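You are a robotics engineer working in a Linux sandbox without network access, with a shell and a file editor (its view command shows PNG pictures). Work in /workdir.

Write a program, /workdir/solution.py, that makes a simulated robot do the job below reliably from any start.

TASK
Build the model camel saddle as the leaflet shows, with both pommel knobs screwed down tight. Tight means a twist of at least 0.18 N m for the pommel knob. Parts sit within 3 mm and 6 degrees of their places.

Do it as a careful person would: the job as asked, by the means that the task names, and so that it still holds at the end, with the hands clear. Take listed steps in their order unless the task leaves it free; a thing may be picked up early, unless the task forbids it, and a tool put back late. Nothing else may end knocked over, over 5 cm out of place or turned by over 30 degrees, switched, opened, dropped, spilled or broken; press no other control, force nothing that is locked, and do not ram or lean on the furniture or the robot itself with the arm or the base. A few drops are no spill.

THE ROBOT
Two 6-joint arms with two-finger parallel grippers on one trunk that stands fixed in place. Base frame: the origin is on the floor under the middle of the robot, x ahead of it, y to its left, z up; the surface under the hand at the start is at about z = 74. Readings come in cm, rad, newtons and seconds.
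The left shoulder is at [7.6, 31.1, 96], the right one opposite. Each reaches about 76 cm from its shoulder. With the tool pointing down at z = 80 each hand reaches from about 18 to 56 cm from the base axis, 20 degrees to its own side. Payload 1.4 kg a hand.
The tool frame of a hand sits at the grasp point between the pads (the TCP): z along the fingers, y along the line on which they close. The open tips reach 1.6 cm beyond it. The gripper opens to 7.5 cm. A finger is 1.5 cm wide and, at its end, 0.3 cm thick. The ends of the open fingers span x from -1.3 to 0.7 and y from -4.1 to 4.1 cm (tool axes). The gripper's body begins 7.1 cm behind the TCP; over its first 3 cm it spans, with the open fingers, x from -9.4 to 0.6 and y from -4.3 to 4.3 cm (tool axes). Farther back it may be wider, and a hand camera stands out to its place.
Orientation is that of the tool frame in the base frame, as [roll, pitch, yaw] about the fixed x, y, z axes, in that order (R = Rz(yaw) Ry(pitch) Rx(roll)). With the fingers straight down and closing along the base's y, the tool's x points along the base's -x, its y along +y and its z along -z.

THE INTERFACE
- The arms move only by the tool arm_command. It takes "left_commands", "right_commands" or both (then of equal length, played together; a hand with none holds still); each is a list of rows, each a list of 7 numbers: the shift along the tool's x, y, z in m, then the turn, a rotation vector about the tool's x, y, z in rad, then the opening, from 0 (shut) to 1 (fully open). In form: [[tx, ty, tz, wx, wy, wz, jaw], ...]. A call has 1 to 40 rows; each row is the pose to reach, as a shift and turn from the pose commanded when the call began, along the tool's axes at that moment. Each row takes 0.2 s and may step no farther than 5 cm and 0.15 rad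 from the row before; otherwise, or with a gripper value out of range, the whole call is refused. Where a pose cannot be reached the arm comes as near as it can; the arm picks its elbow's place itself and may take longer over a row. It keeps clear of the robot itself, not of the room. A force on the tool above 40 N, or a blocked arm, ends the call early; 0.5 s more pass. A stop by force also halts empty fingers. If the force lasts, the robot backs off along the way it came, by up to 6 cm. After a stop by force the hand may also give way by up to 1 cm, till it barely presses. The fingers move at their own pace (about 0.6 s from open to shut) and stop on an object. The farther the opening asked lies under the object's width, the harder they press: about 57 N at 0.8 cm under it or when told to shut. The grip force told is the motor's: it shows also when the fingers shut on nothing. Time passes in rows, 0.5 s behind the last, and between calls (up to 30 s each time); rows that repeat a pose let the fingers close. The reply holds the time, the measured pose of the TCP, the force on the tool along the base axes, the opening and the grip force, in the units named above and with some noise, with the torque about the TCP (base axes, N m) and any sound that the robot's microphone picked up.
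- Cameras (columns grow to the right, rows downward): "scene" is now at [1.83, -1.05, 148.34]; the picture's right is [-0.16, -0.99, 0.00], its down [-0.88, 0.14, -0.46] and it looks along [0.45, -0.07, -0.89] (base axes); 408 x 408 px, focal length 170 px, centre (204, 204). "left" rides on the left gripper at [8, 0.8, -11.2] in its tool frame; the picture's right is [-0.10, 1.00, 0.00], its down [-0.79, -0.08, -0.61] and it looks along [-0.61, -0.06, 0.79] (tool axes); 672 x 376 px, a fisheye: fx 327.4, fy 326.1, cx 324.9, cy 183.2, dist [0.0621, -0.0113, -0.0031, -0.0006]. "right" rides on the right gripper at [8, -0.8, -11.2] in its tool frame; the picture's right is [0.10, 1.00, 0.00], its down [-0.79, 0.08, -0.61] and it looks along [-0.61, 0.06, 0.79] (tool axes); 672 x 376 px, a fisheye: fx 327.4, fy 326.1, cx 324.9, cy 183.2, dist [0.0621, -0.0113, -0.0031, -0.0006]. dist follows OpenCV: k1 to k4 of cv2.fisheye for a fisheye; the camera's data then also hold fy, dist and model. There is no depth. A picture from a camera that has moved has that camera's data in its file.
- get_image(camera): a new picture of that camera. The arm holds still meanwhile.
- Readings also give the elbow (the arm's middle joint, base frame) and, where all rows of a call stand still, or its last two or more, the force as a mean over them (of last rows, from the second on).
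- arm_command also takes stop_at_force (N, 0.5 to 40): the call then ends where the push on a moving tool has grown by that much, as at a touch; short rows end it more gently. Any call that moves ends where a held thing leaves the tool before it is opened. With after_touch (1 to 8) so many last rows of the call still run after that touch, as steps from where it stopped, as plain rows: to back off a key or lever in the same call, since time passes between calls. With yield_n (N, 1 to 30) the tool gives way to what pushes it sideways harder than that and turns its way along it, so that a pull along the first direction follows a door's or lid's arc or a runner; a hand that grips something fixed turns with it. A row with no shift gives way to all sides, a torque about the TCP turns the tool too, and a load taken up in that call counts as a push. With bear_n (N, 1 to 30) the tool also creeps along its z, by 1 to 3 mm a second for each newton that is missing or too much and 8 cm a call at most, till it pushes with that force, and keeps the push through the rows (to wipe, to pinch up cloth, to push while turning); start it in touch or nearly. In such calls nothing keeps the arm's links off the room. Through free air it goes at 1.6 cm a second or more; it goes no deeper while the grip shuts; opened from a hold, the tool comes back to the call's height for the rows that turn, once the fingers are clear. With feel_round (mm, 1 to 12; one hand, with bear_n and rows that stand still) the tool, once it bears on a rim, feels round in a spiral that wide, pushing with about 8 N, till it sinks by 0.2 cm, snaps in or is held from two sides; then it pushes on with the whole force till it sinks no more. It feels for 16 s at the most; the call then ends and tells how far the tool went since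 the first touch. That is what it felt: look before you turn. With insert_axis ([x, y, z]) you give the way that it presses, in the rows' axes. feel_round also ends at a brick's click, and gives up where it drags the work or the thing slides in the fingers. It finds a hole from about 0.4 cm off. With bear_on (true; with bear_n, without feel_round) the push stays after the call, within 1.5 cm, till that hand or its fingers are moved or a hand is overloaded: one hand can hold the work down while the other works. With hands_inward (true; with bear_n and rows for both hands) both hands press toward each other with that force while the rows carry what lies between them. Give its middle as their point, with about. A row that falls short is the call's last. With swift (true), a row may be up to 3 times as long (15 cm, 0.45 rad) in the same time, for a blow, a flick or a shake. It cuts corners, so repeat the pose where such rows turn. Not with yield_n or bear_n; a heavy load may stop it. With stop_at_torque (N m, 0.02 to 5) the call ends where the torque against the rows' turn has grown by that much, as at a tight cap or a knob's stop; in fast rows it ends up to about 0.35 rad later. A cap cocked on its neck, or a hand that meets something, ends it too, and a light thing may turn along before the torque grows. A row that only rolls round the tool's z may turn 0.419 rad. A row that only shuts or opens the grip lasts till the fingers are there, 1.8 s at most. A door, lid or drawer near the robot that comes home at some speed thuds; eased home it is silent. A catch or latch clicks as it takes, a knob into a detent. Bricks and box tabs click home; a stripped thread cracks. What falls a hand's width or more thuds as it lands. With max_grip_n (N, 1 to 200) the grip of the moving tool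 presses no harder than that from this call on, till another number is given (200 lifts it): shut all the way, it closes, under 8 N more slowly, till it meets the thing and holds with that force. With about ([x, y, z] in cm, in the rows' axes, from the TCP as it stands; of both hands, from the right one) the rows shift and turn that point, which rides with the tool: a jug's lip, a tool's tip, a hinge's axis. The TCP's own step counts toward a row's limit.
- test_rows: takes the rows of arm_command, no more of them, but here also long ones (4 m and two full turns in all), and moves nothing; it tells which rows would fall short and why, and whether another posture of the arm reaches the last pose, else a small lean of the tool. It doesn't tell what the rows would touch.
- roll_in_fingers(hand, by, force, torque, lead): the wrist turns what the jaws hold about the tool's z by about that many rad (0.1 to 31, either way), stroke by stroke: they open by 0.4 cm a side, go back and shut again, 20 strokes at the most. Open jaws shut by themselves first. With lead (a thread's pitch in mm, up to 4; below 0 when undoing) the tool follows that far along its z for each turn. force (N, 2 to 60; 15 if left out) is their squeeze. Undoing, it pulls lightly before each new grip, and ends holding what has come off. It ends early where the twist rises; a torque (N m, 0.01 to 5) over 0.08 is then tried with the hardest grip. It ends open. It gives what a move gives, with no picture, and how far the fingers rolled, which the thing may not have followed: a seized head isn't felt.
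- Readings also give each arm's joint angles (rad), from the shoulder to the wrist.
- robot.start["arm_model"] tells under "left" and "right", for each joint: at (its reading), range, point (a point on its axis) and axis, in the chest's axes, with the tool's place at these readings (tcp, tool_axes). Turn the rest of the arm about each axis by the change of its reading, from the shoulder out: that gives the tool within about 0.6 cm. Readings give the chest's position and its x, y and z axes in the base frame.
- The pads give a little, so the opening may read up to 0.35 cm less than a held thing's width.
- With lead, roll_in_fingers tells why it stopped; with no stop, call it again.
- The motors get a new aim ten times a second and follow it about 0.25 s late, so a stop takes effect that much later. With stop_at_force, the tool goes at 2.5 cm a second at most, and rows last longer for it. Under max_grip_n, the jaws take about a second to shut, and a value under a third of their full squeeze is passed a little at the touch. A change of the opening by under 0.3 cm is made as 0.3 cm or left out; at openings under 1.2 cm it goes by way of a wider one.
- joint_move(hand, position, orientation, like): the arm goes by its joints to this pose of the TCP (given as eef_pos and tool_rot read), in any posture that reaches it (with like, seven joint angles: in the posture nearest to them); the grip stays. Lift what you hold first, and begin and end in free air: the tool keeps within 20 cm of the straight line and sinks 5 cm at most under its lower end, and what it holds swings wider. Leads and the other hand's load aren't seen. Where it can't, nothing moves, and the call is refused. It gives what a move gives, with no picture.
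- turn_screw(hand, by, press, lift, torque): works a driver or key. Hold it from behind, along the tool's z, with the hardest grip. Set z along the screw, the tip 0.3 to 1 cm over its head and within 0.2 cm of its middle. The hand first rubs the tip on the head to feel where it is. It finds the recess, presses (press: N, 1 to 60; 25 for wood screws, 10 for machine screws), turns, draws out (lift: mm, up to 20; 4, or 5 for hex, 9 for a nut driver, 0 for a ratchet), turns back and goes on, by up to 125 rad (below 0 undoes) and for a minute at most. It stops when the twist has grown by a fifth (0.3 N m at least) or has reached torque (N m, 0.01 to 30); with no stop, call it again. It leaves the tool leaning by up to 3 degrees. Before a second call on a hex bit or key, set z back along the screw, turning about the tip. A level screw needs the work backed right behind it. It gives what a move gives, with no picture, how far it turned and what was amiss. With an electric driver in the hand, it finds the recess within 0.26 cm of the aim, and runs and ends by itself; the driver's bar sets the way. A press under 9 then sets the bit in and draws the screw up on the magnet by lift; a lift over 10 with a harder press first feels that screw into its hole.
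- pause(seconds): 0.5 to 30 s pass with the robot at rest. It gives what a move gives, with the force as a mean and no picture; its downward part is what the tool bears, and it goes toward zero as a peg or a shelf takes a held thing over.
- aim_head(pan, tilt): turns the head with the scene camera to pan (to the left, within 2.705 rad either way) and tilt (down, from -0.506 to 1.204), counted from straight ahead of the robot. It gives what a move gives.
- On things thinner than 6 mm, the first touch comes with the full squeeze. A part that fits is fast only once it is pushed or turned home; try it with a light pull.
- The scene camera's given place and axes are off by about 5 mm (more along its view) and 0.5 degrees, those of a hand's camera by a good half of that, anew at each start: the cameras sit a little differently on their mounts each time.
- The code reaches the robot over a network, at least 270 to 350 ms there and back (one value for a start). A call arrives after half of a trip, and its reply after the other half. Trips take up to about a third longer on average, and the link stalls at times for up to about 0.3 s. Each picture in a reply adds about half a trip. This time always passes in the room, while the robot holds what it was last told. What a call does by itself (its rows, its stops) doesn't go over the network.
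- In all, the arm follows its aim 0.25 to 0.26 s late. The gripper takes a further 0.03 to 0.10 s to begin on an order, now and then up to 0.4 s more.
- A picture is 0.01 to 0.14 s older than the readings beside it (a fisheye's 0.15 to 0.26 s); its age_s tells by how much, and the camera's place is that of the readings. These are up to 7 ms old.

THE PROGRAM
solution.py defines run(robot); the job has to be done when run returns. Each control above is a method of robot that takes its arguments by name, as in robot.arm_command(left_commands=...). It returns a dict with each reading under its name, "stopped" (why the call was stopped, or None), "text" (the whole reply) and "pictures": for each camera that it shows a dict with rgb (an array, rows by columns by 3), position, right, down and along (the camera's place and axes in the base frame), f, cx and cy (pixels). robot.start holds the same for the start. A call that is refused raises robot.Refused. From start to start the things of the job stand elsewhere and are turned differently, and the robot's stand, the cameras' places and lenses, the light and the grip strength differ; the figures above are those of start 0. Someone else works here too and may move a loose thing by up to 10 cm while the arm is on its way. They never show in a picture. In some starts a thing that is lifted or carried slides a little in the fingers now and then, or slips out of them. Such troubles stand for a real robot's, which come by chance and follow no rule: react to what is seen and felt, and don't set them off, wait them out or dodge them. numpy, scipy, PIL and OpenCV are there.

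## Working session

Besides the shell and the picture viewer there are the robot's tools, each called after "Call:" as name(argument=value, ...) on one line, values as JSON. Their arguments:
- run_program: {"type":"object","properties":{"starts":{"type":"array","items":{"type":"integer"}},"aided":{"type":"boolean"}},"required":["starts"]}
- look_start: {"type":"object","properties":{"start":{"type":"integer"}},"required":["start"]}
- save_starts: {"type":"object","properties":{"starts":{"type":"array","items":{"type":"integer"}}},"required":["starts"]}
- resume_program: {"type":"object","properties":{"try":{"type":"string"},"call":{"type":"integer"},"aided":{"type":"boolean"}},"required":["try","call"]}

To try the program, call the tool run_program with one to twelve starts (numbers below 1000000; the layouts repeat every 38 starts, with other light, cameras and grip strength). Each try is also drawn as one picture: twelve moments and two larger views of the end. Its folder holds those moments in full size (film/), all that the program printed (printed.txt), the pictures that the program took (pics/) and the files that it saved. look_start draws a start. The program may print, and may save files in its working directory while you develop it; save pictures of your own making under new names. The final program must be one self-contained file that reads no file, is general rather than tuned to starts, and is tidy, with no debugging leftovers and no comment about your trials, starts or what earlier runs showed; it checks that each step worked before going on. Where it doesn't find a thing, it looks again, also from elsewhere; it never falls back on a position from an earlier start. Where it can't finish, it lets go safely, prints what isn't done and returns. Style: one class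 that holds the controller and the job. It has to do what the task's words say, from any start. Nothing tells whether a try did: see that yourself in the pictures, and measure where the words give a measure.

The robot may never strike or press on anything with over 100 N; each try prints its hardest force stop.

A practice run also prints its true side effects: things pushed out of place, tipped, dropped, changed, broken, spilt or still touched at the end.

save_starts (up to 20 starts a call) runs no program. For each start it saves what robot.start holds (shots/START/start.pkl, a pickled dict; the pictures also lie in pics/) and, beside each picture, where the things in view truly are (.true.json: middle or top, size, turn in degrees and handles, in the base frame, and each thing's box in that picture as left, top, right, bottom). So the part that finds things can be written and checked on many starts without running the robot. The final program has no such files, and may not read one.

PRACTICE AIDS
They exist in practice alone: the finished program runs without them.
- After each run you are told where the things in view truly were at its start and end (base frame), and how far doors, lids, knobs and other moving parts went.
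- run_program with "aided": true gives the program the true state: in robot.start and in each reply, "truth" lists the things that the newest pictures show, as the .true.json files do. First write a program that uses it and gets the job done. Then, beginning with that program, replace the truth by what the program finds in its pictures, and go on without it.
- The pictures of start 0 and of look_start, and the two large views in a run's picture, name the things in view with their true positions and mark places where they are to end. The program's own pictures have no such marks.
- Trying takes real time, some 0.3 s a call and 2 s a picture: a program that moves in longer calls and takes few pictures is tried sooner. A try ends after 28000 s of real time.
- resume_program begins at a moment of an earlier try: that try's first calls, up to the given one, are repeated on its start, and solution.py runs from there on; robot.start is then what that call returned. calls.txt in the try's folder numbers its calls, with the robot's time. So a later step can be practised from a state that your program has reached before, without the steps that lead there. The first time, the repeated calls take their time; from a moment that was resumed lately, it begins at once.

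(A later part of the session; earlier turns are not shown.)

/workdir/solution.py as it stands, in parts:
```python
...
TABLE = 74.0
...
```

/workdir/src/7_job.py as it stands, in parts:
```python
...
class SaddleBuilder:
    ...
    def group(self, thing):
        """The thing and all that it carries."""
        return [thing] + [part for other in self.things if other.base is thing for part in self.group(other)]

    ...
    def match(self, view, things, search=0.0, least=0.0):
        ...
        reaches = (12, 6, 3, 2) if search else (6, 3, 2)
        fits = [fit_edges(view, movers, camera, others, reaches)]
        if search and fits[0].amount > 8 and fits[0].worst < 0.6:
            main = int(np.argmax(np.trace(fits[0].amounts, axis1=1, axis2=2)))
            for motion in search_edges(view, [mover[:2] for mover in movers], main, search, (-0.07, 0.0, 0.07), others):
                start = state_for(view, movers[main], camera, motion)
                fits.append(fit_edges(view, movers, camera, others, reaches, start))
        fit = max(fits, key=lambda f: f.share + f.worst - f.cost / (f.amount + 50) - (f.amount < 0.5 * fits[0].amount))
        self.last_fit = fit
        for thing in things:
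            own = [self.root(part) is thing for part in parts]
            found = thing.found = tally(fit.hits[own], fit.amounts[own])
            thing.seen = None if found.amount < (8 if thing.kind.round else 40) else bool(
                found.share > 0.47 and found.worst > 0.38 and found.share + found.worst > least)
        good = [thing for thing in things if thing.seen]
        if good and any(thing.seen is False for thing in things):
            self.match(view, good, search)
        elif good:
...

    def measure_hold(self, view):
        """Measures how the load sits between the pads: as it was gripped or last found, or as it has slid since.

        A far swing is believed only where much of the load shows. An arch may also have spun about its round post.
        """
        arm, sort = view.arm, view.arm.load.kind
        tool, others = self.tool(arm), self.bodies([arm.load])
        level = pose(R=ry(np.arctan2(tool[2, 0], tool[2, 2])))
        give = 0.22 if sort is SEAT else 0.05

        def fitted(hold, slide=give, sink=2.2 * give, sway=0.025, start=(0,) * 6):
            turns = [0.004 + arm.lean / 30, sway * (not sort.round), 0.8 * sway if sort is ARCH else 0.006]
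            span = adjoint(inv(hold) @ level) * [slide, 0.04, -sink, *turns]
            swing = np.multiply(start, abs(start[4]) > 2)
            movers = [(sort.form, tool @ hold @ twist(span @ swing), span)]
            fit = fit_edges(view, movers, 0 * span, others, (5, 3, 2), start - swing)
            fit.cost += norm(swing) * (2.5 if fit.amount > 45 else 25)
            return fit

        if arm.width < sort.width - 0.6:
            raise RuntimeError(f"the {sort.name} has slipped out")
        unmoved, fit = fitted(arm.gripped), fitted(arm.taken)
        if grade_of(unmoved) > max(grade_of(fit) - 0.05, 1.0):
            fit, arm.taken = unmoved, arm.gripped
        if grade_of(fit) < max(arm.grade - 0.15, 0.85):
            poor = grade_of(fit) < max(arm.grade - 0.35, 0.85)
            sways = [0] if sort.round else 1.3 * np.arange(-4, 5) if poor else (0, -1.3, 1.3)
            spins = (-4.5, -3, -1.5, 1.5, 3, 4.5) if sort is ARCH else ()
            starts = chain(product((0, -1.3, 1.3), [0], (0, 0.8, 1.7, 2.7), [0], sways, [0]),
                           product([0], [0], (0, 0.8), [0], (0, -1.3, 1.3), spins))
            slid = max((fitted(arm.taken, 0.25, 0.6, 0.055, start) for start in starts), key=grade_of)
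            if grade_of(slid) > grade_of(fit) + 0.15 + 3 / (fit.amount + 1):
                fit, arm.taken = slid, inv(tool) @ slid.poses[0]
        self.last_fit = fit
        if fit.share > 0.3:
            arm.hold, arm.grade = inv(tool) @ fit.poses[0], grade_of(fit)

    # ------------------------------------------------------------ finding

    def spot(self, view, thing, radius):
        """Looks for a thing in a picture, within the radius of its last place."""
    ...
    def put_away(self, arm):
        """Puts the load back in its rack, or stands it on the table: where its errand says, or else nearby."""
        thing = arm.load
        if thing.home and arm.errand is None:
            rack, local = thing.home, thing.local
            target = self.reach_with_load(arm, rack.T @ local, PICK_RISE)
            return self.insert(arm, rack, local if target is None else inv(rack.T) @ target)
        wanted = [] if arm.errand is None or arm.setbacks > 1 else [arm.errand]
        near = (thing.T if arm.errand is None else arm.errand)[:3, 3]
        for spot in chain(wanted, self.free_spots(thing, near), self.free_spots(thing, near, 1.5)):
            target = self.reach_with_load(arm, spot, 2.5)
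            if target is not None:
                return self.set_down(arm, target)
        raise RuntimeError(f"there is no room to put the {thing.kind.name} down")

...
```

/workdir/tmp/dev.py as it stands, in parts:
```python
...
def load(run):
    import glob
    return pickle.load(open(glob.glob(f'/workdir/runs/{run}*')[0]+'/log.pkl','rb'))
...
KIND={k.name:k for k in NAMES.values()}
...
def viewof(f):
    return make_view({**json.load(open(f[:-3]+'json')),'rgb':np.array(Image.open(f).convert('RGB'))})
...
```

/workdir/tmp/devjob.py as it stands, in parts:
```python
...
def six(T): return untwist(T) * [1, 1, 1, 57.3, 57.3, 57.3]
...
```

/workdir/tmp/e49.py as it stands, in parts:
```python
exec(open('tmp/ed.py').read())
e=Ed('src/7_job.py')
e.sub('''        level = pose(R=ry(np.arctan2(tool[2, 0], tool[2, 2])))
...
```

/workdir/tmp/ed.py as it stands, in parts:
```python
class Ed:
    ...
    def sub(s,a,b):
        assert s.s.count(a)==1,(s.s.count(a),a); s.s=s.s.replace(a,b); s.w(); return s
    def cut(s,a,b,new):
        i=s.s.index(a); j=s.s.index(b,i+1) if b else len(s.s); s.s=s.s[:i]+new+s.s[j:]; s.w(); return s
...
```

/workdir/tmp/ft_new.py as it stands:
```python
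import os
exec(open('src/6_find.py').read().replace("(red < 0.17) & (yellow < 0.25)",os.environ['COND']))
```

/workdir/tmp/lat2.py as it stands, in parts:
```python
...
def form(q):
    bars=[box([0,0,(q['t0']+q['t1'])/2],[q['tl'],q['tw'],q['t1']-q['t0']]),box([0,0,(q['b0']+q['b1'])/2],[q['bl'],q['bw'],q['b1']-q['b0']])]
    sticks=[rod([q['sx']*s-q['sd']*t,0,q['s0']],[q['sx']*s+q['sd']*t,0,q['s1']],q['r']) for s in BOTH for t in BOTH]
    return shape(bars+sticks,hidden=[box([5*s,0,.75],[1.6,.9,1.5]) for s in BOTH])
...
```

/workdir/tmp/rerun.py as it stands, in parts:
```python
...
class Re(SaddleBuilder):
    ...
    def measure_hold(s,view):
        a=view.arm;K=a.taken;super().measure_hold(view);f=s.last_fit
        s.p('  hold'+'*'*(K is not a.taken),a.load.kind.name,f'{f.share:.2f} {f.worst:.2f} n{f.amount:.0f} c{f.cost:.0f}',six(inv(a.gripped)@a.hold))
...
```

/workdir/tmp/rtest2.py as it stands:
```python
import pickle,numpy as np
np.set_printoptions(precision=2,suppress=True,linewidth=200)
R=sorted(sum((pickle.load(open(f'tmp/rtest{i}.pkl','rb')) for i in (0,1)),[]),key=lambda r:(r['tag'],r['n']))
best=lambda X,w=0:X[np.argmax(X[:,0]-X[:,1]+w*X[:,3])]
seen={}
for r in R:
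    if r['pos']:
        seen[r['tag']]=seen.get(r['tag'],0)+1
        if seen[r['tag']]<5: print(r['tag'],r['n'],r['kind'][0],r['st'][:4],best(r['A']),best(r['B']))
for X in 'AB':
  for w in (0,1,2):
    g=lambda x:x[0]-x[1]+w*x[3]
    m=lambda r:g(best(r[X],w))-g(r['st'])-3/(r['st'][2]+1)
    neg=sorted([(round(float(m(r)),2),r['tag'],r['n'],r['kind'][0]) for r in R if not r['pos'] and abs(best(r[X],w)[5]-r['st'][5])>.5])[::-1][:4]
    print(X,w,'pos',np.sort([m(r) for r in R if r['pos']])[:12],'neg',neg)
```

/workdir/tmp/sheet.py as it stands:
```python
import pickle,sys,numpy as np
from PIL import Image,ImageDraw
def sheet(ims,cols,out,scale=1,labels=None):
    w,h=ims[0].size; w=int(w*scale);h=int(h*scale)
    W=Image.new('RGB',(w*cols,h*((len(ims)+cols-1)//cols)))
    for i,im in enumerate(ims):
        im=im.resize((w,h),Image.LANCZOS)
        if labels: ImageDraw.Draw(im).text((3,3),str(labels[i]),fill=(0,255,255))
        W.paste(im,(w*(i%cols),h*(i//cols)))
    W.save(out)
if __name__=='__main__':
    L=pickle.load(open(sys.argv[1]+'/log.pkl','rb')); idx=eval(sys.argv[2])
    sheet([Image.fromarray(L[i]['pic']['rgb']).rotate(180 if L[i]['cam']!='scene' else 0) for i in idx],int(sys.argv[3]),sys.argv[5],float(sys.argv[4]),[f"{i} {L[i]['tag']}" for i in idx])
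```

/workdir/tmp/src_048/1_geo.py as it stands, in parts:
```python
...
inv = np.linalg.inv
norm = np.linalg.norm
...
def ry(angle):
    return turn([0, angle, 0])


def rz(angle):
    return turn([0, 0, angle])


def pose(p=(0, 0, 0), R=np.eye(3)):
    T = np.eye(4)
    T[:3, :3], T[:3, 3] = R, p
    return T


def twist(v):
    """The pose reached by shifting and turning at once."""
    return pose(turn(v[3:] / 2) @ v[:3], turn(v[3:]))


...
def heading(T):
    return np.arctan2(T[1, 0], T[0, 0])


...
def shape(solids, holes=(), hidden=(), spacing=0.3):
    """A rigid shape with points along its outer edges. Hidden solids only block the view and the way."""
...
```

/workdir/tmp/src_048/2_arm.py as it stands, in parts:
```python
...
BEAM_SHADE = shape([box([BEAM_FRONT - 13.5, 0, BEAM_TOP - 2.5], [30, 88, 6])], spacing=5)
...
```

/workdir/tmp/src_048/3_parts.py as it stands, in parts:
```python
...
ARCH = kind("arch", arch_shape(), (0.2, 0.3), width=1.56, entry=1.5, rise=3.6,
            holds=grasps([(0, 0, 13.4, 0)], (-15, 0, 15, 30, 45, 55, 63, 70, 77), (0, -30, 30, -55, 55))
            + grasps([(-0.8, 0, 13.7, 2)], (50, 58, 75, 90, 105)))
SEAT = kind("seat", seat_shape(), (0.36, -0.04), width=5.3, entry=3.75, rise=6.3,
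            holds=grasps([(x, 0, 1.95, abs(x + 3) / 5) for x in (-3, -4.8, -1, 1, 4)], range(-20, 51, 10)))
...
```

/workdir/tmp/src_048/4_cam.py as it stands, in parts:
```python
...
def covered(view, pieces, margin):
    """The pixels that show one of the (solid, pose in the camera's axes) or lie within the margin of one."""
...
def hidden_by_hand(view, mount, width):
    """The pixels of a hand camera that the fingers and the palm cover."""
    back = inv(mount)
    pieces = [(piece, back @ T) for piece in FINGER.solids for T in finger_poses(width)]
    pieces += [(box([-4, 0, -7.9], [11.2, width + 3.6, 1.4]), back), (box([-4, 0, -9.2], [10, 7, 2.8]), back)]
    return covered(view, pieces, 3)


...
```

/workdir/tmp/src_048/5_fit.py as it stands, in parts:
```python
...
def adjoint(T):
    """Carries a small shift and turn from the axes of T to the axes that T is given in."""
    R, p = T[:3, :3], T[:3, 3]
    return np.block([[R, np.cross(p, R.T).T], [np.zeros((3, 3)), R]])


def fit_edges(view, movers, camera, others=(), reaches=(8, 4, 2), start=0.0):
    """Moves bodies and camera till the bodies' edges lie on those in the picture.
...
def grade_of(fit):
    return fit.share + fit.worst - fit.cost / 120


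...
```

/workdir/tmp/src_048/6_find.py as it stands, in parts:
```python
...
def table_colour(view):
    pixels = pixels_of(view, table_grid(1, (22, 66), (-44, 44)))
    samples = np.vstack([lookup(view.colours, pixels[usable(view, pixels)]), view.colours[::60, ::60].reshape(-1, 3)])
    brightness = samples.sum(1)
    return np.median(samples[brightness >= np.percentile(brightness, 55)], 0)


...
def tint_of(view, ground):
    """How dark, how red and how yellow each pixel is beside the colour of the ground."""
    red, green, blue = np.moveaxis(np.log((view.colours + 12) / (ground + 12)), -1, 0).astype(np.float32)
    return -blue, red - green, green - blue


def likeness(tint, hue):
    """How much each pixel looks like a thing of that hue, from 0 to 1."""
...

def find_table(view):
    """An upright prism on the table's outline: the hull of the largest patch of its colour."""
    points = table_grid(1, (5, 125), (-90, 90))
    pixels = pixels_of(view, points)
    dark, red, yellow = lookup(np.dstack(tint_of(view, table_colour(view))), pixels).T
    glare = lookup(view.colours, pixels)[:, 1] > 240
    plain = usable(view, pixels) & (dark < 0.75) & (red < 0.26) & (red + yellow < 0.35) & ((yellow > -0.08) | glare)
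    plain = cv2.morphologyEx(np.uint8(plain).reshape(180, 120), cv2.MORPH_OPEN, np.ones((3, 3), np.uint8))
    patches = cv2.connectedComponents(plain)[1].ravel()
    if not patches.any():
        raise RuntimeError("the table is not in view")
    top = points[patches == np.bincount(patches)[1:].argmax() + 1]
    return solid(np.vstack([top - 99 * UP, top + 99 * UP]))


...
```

```bash
cd /workdir && grep -h "hold\*\? \(collar\|knob\)" runs/033_start499/notes.txt runs/036_start535/notes.txt runs/036_start557/notes.txt runs/036_start561/notes.txt runs/048_start685/notes.txt runs/048_start691/notes.txt runs/038_start509/notes.txt runs/039_start626/notes.txt runs/048_start692/notes.txt 2>/dev/null | cut -c1-150 | head -30; cat >> tmp/rtest2.py <<'EOF'
print()
for X in 'AB':
  for w in (3,4):
    g=lambda x:x[0]-x[1]+w*x[3]
    m=lambda r:g(best(r[X],w))-g(r['st'])-3/(r['st'][2]+1)
    neg=sorted([(round(float(m(r)),2),r['tag'],r['n'],r['kind'][0]) for r in R if not r['pos'] and abs(best(r[X],w)[5]-r['st'][5])>.5])[::-1][:4]
    print(X,w,'pos',np.sort([m(r) for r in R if r['pos']])[:12],'neg',neg)
for k in ('collar','knob'):
    print(k,np.percentile([r['st'][3] for r in R if r['kind']==k and not r['pos']],[0,1,5,25,50,95]),np.percentile([r['st'][0] for r in R if r['kind']==k and not r['pos']],[0,1,5,25,50,95]))
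EOF
python3 tmp/rtest2.py | tail -6; python3 - <<'EOF'
import pickle,sys
sys.argv=['x']
exec(open('/workdir/tmp/dev.py').read())
for d in ('033_start499','036_start535','036_start557','036_start561','048_start685'):
    L=pickle.load(open(f'/workdir/runs/{d}/log.pkl','rb'));sl=None
    for e in L:
        if e['what']=='hold':
            a=next((a for a in e['arms'] if a['load'] is not None),None)
            sl=a and KIND[e['things'][a['load']]['kind']].round and six(inv(a['gripped'])@a['hold'])[:3]
        if e['what']=='down' and e['err'] and sl is not None and norm(sl)>1: print(d,e['n'],sl,(inv(a['hold'])[:2,0]),e['err'])
EOF
```

```text
[56]   hold knob 0.75 0.71 n30 c1 [-0.02  0.01  0.11 -0.02  0.02 -0.  ] true-believed [-0.06 -0.13 -0.14] yaw 0.0 tilt 1/0.1
[58]   hold knob 0.78 0.77 n30 c1 [-0.02  0.01  0.1  -0.02  0.02 -0.  ] true-believed [ 0.06 -0.15 -0.12] yaw 0.0 tilt 1/0.6
[383]   hold collar 0.92 0.90 n23 c0 [-0.   -0.01  0.02 -0.01  0.    0.  ] true-believed [ 0.29  0.08 -0.05] yaw -0.0 tilt 0/0.2
[386]   hold* collar 0.79 0.76 n20 c6 [-0.24  0.14 -1.17  0.03 -0.01  0.  ] true-believed [ 0.22 -0.19 -0.28] yaw -0.0 tilt 1/0.6
[388]   hold collar 0.81 0.77 n20 c0 [ 0.01  0.   -0.01  0.02 -0.01 -0.  ] true-believed [ 0.14 -0.11 -0.3 ] yaw -0.0 tilt 2/0.7
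[390]   hold collar 0.82 0.77 n20 c0 [ 0.01  0.01 -0.01  0.03 -0.01 -0.  ] true-believed [ 0.15 -0.13 -0.29] yaw -0.0 tilt 1/0.3
[392]   hold collar 0.77 0.72 n20 c0 [ 0.    0.    0.01  0.02 -0.01 -0.  ] true-believed [ 0.22 -0.14 -0.32] yaw -0.0 tilt 1/0.3
[394]   hold collar 0.76 0.74 n20 c0 [-0.    0.01 -0.01  0.02 -0.01 -0.  ] true-believed [ 0.22 -0.15 -0.27] yaw -0.0 tilt 1/0.3
[396]   hold collar 0.76 0.75 n20 c0 [-0.01  0.01 -0.01  0.02 -0.01  0.  ] true-believed [ 0.2  -0.16 -0.32] yaw -0.0 tilt 1/0.3
[404]   hold collar 0.73 0.68 n20 c0 [-0.01  0.    0.01  0.01 -0.   -0.  ] true-believed [ 0.18 -0.13 -0.32] yaw -0.0 tilt 1/0.3
[406]   hold collar 0.69 0.63 n20 c0 [-0.01 -0.    0.02 -0.01  0.    0.  ] true-believed [ 0.16 -0.18 -0.32] yaw -0.0 tilt 1/0.3
[426]   hold collar 0.81 0.72 n19 c0 [-0.01  0.    0.02  0.01  0.02  0.  ] true-believed [-0.1  -0.16 -0.15] yaw -0.0 tilt 0/0.1
[429]   hold collar 0.89 0.86 n19 c0 [-0.02  0.01 -0.    0.01  0.02  0.  ] true-believed [-0.13 -0.2  -0.18] yaw -0.0 tilt 1/1.1
[431]   hold collar 0.91 0.90 n19 c0 [-0.01  0.    0.    0.01  0.02  0.  ] true-believed [-0.08 -0.14 -0.05] yaw -0.0 tilt 0/0.0
[433]   hold collar 0.92 0.90 n19 c0 [-0.02  0.01  0.    0.01  0.02  0.  ] true-believed [-0.1  -0.05 -0.05] yaw -0.0 tilt 0/0.2
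[435]   hold collar 0.87 0.85 n19 c0 [-0.01 -0.01  0.01  0.01  0.02  0.  ] true-believed [-0.04  0.03  0.06] yaw -0.0 tilt 1/0.1
[437]   hold collar 0.88 0.86 n19 c0 [-0.01 -0.    0.01  0.01  0.02  0.  ] true-believed [-0.05  0.01  0.03] yaw -0.0 tilt 1/0.1
[439]   hold collar 0.87 0.86 n19 c0 [-0.01 -0.01  0.01  0.01  0.02  0.  ] true-believed [-0.07 -0.02  0.07] yaw -0.0 tilt 1/0.1
[443]   hold collar 0.84 0.79 n20 c0 [-0.01 -0.01  0.01  0.    0.01  0.  ] true-believed [-0.14 -0.03  0.05] yaw -0.0 tilt 0/0.2
[445]   hold collar 0.90 0.82 n5 c0 [-0.01  0.   -0.01  0.01  0.02  0.  ] true-believed [-0.11 -0.22 -0.01] yaw -0.0 tilt 1/0.9
[465]   hold knob 0.82 0.80 n30 c0 [-0.01  0.    0.05 -0.01  0.    0.  ] true-believed [ 0.19 -0.08 -0.17] yaw 0.0 tilt 0/0.1
[468]   hold knob 0.81 0.78 n28 c0 [-0.01  0.    0.05 -0.01  0.    0.  ] true-believed [ 0.08 -0.04 -0.12] yaw 0.0 tilt 1/0.9
[470]   hold knob 0.78 0.74 n27 c0 [-0.01  0.    0.05 -0.    0.    0.  ] true-believed [ 0.03 -0.01 -0.07] yaw 0.0 tilt 1/0.5
[472]   hold knob 0.77 0.74 n26 c0 [-0.01  0.01  0.05 -0.01  0.    0.  ] true-believed [ 0.02 -0.03 -0.14] yaw 0.0 tilt 0/0.1
[474]   hold knob 0.78 0.75 n26 c0 [-0.01  0.01  0.05 -0.01  0.    0.  ] true-believed [ 0.01 -0.01 -0.06] yaw 0.0 tilt 0/0.2
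[476]   hold knob 0.75 0.72 n25 c0 [-0.02  0.01  0.05 -0.01  0.   -0.  ] true-believed [-0.03 -0.04 -0.04] yaw 0.0 tilt 0/0.2
[478]   hold knob 0.74 0.72 n25 c0 [-0.01  0.01  0.05  0.   -0.    0.  ] true-believed [ 0.01 -0.02 -0.03] yaw 0.0 tilt 0/0.0
[732]   hold knob 0.74 0.68 n28 c1 [ 0.03  0.02  0.11  0.02  0.   -0.  ] true-believed [ 0.14 -0.01 -0.14] yaw -0.0 tilt 0/0.2
[735]   hold knob 0.59 0.51 n20 c1 [ 0.02 -0.    0.1  -0.   -0.    0.  ] true-believed [ 0.11  0.02 -0.06] yaw -0.0 tilt 1/0.6
[737]   hold knob 0.67 0.63 n19 c1 [ 0.01  0.    0.11  0.01 -0.    0.  ] true-believed [ 0.12  0.01 -0.06] yaw -0.0 tilt 1/0.2
A 3 pos [0.23 0.42 0.5  0.69 0.71 0.8  0.81 0.81 0.85 0.87 0.88 0.91] neg [(0.36, '048_691', 362, 'c'), (0.35, '038_509', 337, 'c'), (0.19, '033_509', 354, 'c'), (0.06, '033_522', 321, 'c')]
A 4 pos [0.21 0.53 0.53 0.8  0.81 0.85 0.91 0.96 0.98 0.98 0.98 1.  ] neg [(0.38, '048_691', 362, 'c'), (0.38, '038_509', 337, 'c'), (0.22, '033_509', 354, 'c'), (0.09, '033_522', 321, 'c')]
B 3 pos [0.25 0.31 0.62 0.73 0.73 0.75 0.77 0.78 0.8  0.82 0.84 0.84] neg [(0.29, '048_691', 362, 'c'), (0.17, '048_692', 352, 'c'), (0.07, '048_692', 348, 'c'), (0.06, '048_692', 350, 'c')]
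B 4 pos [0.23 0.35 0.74 0.78 0.8  0.83 0.83 0.88 0.92 0.93 0.95 0.97] neg [(0.31, '048_691', 362, 'c'), (0.2, '048_692', 352, 'c'), (0.1, '048_692', 348, 'c'), (0.09, '048_692', 350, 'c')]
collar [0.25 0.29 0.49 0.67 0.75 0.84] [0.   0.87 1.17 1.41 1.59 1.87]
knob [0.49 0.53 0.55 0.6  0.64 0.77] [0.3  0.81 1.08 1.35 1.49 1.73]
033_start499 402 [-0.25  0.14 -1.18] [-0.92  0.38] true-believed [ 0.2  -0.13 -0.31] yaw -0.0 tilt 1/0.3
036_start535 302 [-0.27 -0.01 -1.33] [-1.  0.] true-believed [ 0.17  0.07 -0.29] yaw -0.0 tilt 1/0.1
036_start557 771 [-0.07 -0.07 -1.74] [-0.61 -0.61] true-believed [ 0.06  0.1  -0.09] yaw 0.0 tilt 179/0.0
036_start561 287 [-0.08  0.03 -1.78] [-0.92 -0.38] true-believed [ 0.11 -0.07 -0.07] yaw 0.0 tilt 2/0.2
048_start685 718 [-0.02  0.   -1.79] [-1. -0.] true-believed [ 0.17  0.05 -0.33] yaw -0.0 tilt 1/0.1
```

```bash
cd /workdir && python3 - <<'EOF'
import pickle,sys,re
sys.argv=['x']
exec(open('/workdir/tmp/dev.py').read())
A=[]
for d in sorted(glob.glob('runs/03[3-9]_*')+glob.glob('runs/04[0-8]_*')):
    try: L=pickle.load(open(f'{d}/log.pkl','rb'))
    except Exception: continue
    sl=None
    for e in L:
        if e['what']=='hold':
            a=next((a for a in e['arms'] if a['load'] is not None),None)
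            sl=six(inv(a['gripped'])@a['hold'])[:3] if a and KIND[e['things'][a['load']]['kind']].round else None
            k=a and e['things'][a['load']]['kind']
        if e['what']=='down' and e['err'] and sl is not None:
            err=np.array(re.search(r'\[(.*?)\]',e['err']).group(1).split(),float)
            R=rz(-heading(inv(a['hold'])))
            A.append((k=='knob',*(R@sl),*(R@err)))
            if norm(sl)>.33: print(d[5:],e['n'],k,'believed slide',R@sl,'true-believed',R@err)
A=np.array(A)
for k in (0,1):
    B=A[(A[:,0]==k)&(norm(A[:,1:4],axis=1)<.33)];print(len(B),B.mean(0),B.std(0))
EOF
```

```text
033_start499 402 collar believed slide [ 0.29 -0.04 -1.18] true-believed [-0.23  0.04 -0.31]
033_start509 367 collar believed slide [-0.04 -0.    0.41] true-believed [-0.12 -0.06 -0.27]
036_start535 302 collar believed slide [ 0.27  0.01 -1.33] true-believed [-0.17 -0.07 -0.29]
036_start557 771 collar believed slide [ 0.1   0.   -1.74] true-believed [-0.11 -0.03 -0.09]
036_start561 287 collar believed slide [ 0.06 -0.06 -1.78] true-believed [-0.07  0.11 -0.07]
038_start509 350 collar believed slide [-0.04 -0.01  0.45] true-believed [-0.25  0.03 -0.36]
038_start509 372 collar believed slide [-0.04 -0.    0.46] true-believed [-0.15  0.03 -0.41]
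038_start509 396 collar believed slide [-0.05 -0.01  0.46] true-believed [-0.12 -0.04 -0.4 ]
038_start616 344 collar believed slide [ 0.32 -0.01  0.22] true-believed [-0.09 -0.04 -0.21]
039_start623 326 collar believed slide [ 0.03 -0.    0.4 ] true-believed [-0.02 -0.03 -0.19]
039_start625 389 collar believed slide [ 0.22 -0.    0.31] true-believed [-0.15 -0.11 -0.12]
040_start635 304 collar believed slide [ 0.11 -0.01 -0.49] true-believed [-0.28  0.06 -0.24]
040_start665 693 knob believed slide [0.06 0.01 0.41] true-believed [-0.12  0.08 -0.12]
048_start685 718 knob believed slide [ 0.02 -0.   -1.79] true-believed [-0.17 -0.05 -0.33]
124 [ 0.    0.01 -0.    0.01 -0.05  0.01 -0.03] [0.   0.04 0.01 0.07 0.11 0.07 0.11]
128 [ 1.    0.01  0.    0.07 -0.03  0.01 -0.09] [0.   0.03 0.01 0.07 0.09 0.07 0.07]
```

```bash
cd /workdir && cp -r src tmp/src_049 && cat > tmp/e50.py <<'EOF'
exec(open('tmp/ed.py').read())
e=Ed('src/7_job.py')
e.cut('    def measure_hold(self, view):','        self.last_fit = fit\n        if fit.share > 0.3:','''    def measure_hold(self, view):
        """Measures how the load sits between the pads: as it was gripped or last found, or as it has slid since.

        A far swing is believed only where much of the load shows. An arch may also have spun about its round post.
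        A round part slides straight down; little of its outline shows, so its colour counts too.
        """
        arm, sort = view.arm, view.arm.load.kind
        tool, others = self.tool(arm), self.bodies([arm.load])
        level = pose(R=ry(np.arctan2(tool[2, 0], tool[2, 2])))
        give = 0.22 if sort is SEAT else 0.05
        alike = likeness(tint_of(view, table_colour(view)), sort.hue)

        def fitted(hold, slide=give, sink=2.2 * give, sway=0.025, start=(0,) * 6):
            turns = [0.004 + arm.lean / 30, sway * (not sort.round), 0.8 * sway if sort is ARCH else 0.006]
            span = adjoint(inv(hold) @ level) * [slide, 0.04, -sink, *turns]
            swing = np.multiply(start, abs(start[4]) > 2)
            movers = [(sort.form, tool @ hold @ twist(span @ swing), span)]
            fit = fit_edges(view, movers, 0 * span, others, (5, 3, 2), start - swing)
            fit.cost += norm(swing) * (2.5 if fit.amount > 45 else 25)
            fit.merit = grade_of(fit) + (3 * mean_within(view, alike, sort.form, fit.poses[0]) if sort.round else 0)
            return fit

        def slides(far):
            if sort.round:
                return [fitted(arm.gripped, sink=1.2, start=(0, 0, 0.25 * i, 0, 0, 0)) for i in range(1, 8)]
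            sways = 1.3 * np.arange(-4, 5) if far else (0, -1.3, 1.3)
            spins = (-4.5, -3, -1.5, 1.5, 3, 4.5) if sort is ARCH else ()
            starts = chain(product((0, -1.3, 1.3), [0], (0, 0.8, 1.7, 2.7), [0], sways, [0]),
                           product([0], [0], (0, 0.8), [0], (0, -1.3, 1.3), spins))
            return [fitted(arm.taken, 0.25, 0.6, 0.055, start) for start in starts]

        if arm.width < sort.width - 0.6:
            raise RuntimeError(f"the {sort.name} has slipped out")
        unmoved, fit = fitted(arm.gripped), fitted(arm.taken)
        if unmoved.merit > fit.merit - 0.05 and grade_of(unmoved) > 1.0:
            fit, arm.taken = unmoved, arm.gripped
        if sort.round or grade_of(fit) < max(arm.grade - 0.15, 0.85):
            slid = max(slides(grade_of(fit) < max(arm.grade - 0.35, 0.85)), key=lambda option: option.merit)
            if slid.merit > fit.merit + 0.15 + 3 / (fit.amount + 1):
                fit, arm.taken = slid, inv(tool) @ slid.poses[0]
''')
Ed('src/6_find.py').sub('''def find_table(view):''','''def mean_within(view, image, form, T):
    """The mean of an image over the pixels that show a shape."""
    inside = covered(view, [(piece, inv(view.T) @ T) for piece in form.solids], 0) & ~view.blind
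    return image[inside].sum() / max(inside.sum(), 1)


def find_table(view):''')
EOF
python3 tmp/e50.py; cat > tmp/rtest3.py <<'EOF'
exec(open('tmp/replay.py').read().split('ARGS=(2.5')[0])
O=pickle.load(open('tmp/rset.pkl','rb'))
class T(SaddleBuilder):
    def __init__(s): pass
    def tool(s,a): return s.o['tool']
    def bodies(s,w): return [(BEAM_SHADE,np.eye(4))]+[(KIND[n].form,T) for n,T in s.o['others']]
s=T();t0=time.time();last={}
for j,o in enumerate(O):
    if j%2!=int(sys.argv[1]): continue
    pos=norm((o['hold']-o['gripped'])[:3,3])>.7;s.o=o
    k=KIND[o['kind']];v=viewof(o['file']);v.T=o['T'];v.blind=hidden_by_hand(v,o['mount'],o['width']);v.table=o['table']
    a=v.arm=Record(load=Record(kind=k),lean=0,width=o['width'],gripped=o['gripped'],taken=o['gripped'],hold=o['gripped'],grade=1.7)
    s.measure_hold(v);dlt=o['tool'][:3,:3]@(a.hold-a.gripped)[:3,3]
    if pos or norm(dlt)>.33: print(o['tag'],o['n'],k.name[0],'POS' if pos else 'neg',f'{norm(dlt[:2]):.2f} {dlt[2]:.2f}')
EOF
export OMP_NUM_THREADS=1 OPENBLAS_NUM_THREADS=1; (python3 tmp/rtest3.py 0 > tmp/o1.txt & python3 tmp/rtest3.py 1 > tmp/o2.txt; wait); sort tmp/o1.txt tmp/o2.txt | awk '{k=$1" "$3" "$4; if(k!=p) printf "\n%s:",k; p=k; printf " %s(%s,%s)",$2,$5,$6}'; echo;  timeout 550 python3 tmp/rerun.py 049_start697 336 338 2>&1 | tail -3
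```

```text
033_499 c POS: 386(0.01,-1.50) 388(0.02,-1.53) 390(0.01,-1.51) 392(0.03,-1.49) 394(0.02,-1.53) 396(0.02,-1.52) 404(0.02,-1.49) 406(0.01,-1.46)
033_502 c neg: 381(0.01,-0.55) 383(0.00,-0.57)
036_535 c POS: 289(0.04,-1.68) 292(0.02,-1.93) 294(0.00,-1.95) 296(0.01,-1.95) 298(0.02,-1.95) 300(0.02,-1.98) 302(0.03,-1.96) 304(0.02,-1.97) 306(0.02,-1.69)
036_557 c POS: 758(0.02,-1.79) 761(0.02,-1.84) 763(0.03,-1.80) 765(0.02,-1.81) 767(0.03,-1.78) 769(0.03,-1.79) 771(0.02,-1.79) 773(0.02,-1.79) 775(0.02,-1.79)
036_561 c POS: 274(0.02,-1.78) 277(0.04,-1.91) 279(0.04,-1.84) 281(0.03,-1.90) 283(0.03,-1.92) 285(0.03,-1.93) 287(0.04,-1.91) 289(0.02,-1.92) 291(0.02,-1.82)
039_620 k neg: 683(0.06,-0.53)
039_626 c POS: 439(0.07,0.45)
040_632 c neg: 56(0.03,0.50)
040_635 c neg: 294(0.02,-0.56)
048_685 k POS: 703(0.01,-1.81) 706(0.02,-1.77) 708(0.01,-1.79) 710(0.02,-1.80) 712(0.02,-1.79) 714(0.02,-1.80) 716(0.01,-1.80)
049_697 c POS: 338(0.03,-1.95)
[336]   hold collar 0.91 0.89 n26 c1 [-0.01  0.   -0.08  0.    0.   -0.  ]
[338]   match l cam [-0.1  0.1 -0.1  0.1  0.1  0.2] frame:0.74/0.71n530d0.3 icerack:0.71/0.47n74d0.1 knob:0.92/0.89n25d0.2 collar:0.95/0.93n13d0.1
[338]   hold* collar 0.75 0.73 n21 c3 [-0.03  0.   -2.07  0.01 -0.   -0.  ]
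```

```bash
cd /workdir && python3 - <<'EOF'
exec(open('tmp/ed.py').read())
Ed('src/7_job.py').sub("        near = (thing.T if arm.errand is None else arm.errand)[:3, 3]\n","        near = [38, 16 * arm.side, TABLE] if arm.errand is None else arm.errand[:3, 3]\n").sub("where its errand says, or else nearby.","where its errand says, or in easy reach.")
EOF
bash tmp/simall.sh "range(26,30)" 1; python3 tmp/build.py; awk 'length>120' solution.py; cp solution.py tmp/solution_050.py
```

```text
26 ok 34s >Cr0(36,-20,158) >Fl0(34,6,75) Lr0 Lr10 Al0 Al15 Sr10 Cl0 Cr0 Kr0s4.2 >Kr30(28,-12,68) Kl0s4.1
27 ok 20s Ll20 Ll30 Al0 Al15 >Sr0(24,-16,90) Sl0 Cl0 Cl0 Kl0s4.3 Kl0s4.1
28 ok 24s >Fl0(36,15,15) Ll30 Ll40 Al0 Al15 Sl10 Cl0 Cl0 Kl0s4.2 >Kr0(32,-8,68) Kl0s4.3
29 ok 23s >Fl0(32,6,75) Lr0 Lr10 Al0 Al15 Sr10 Cl0 Cr30 Kr0s1.6 >Kr30(44,-0,158) Kl0s4.1
```

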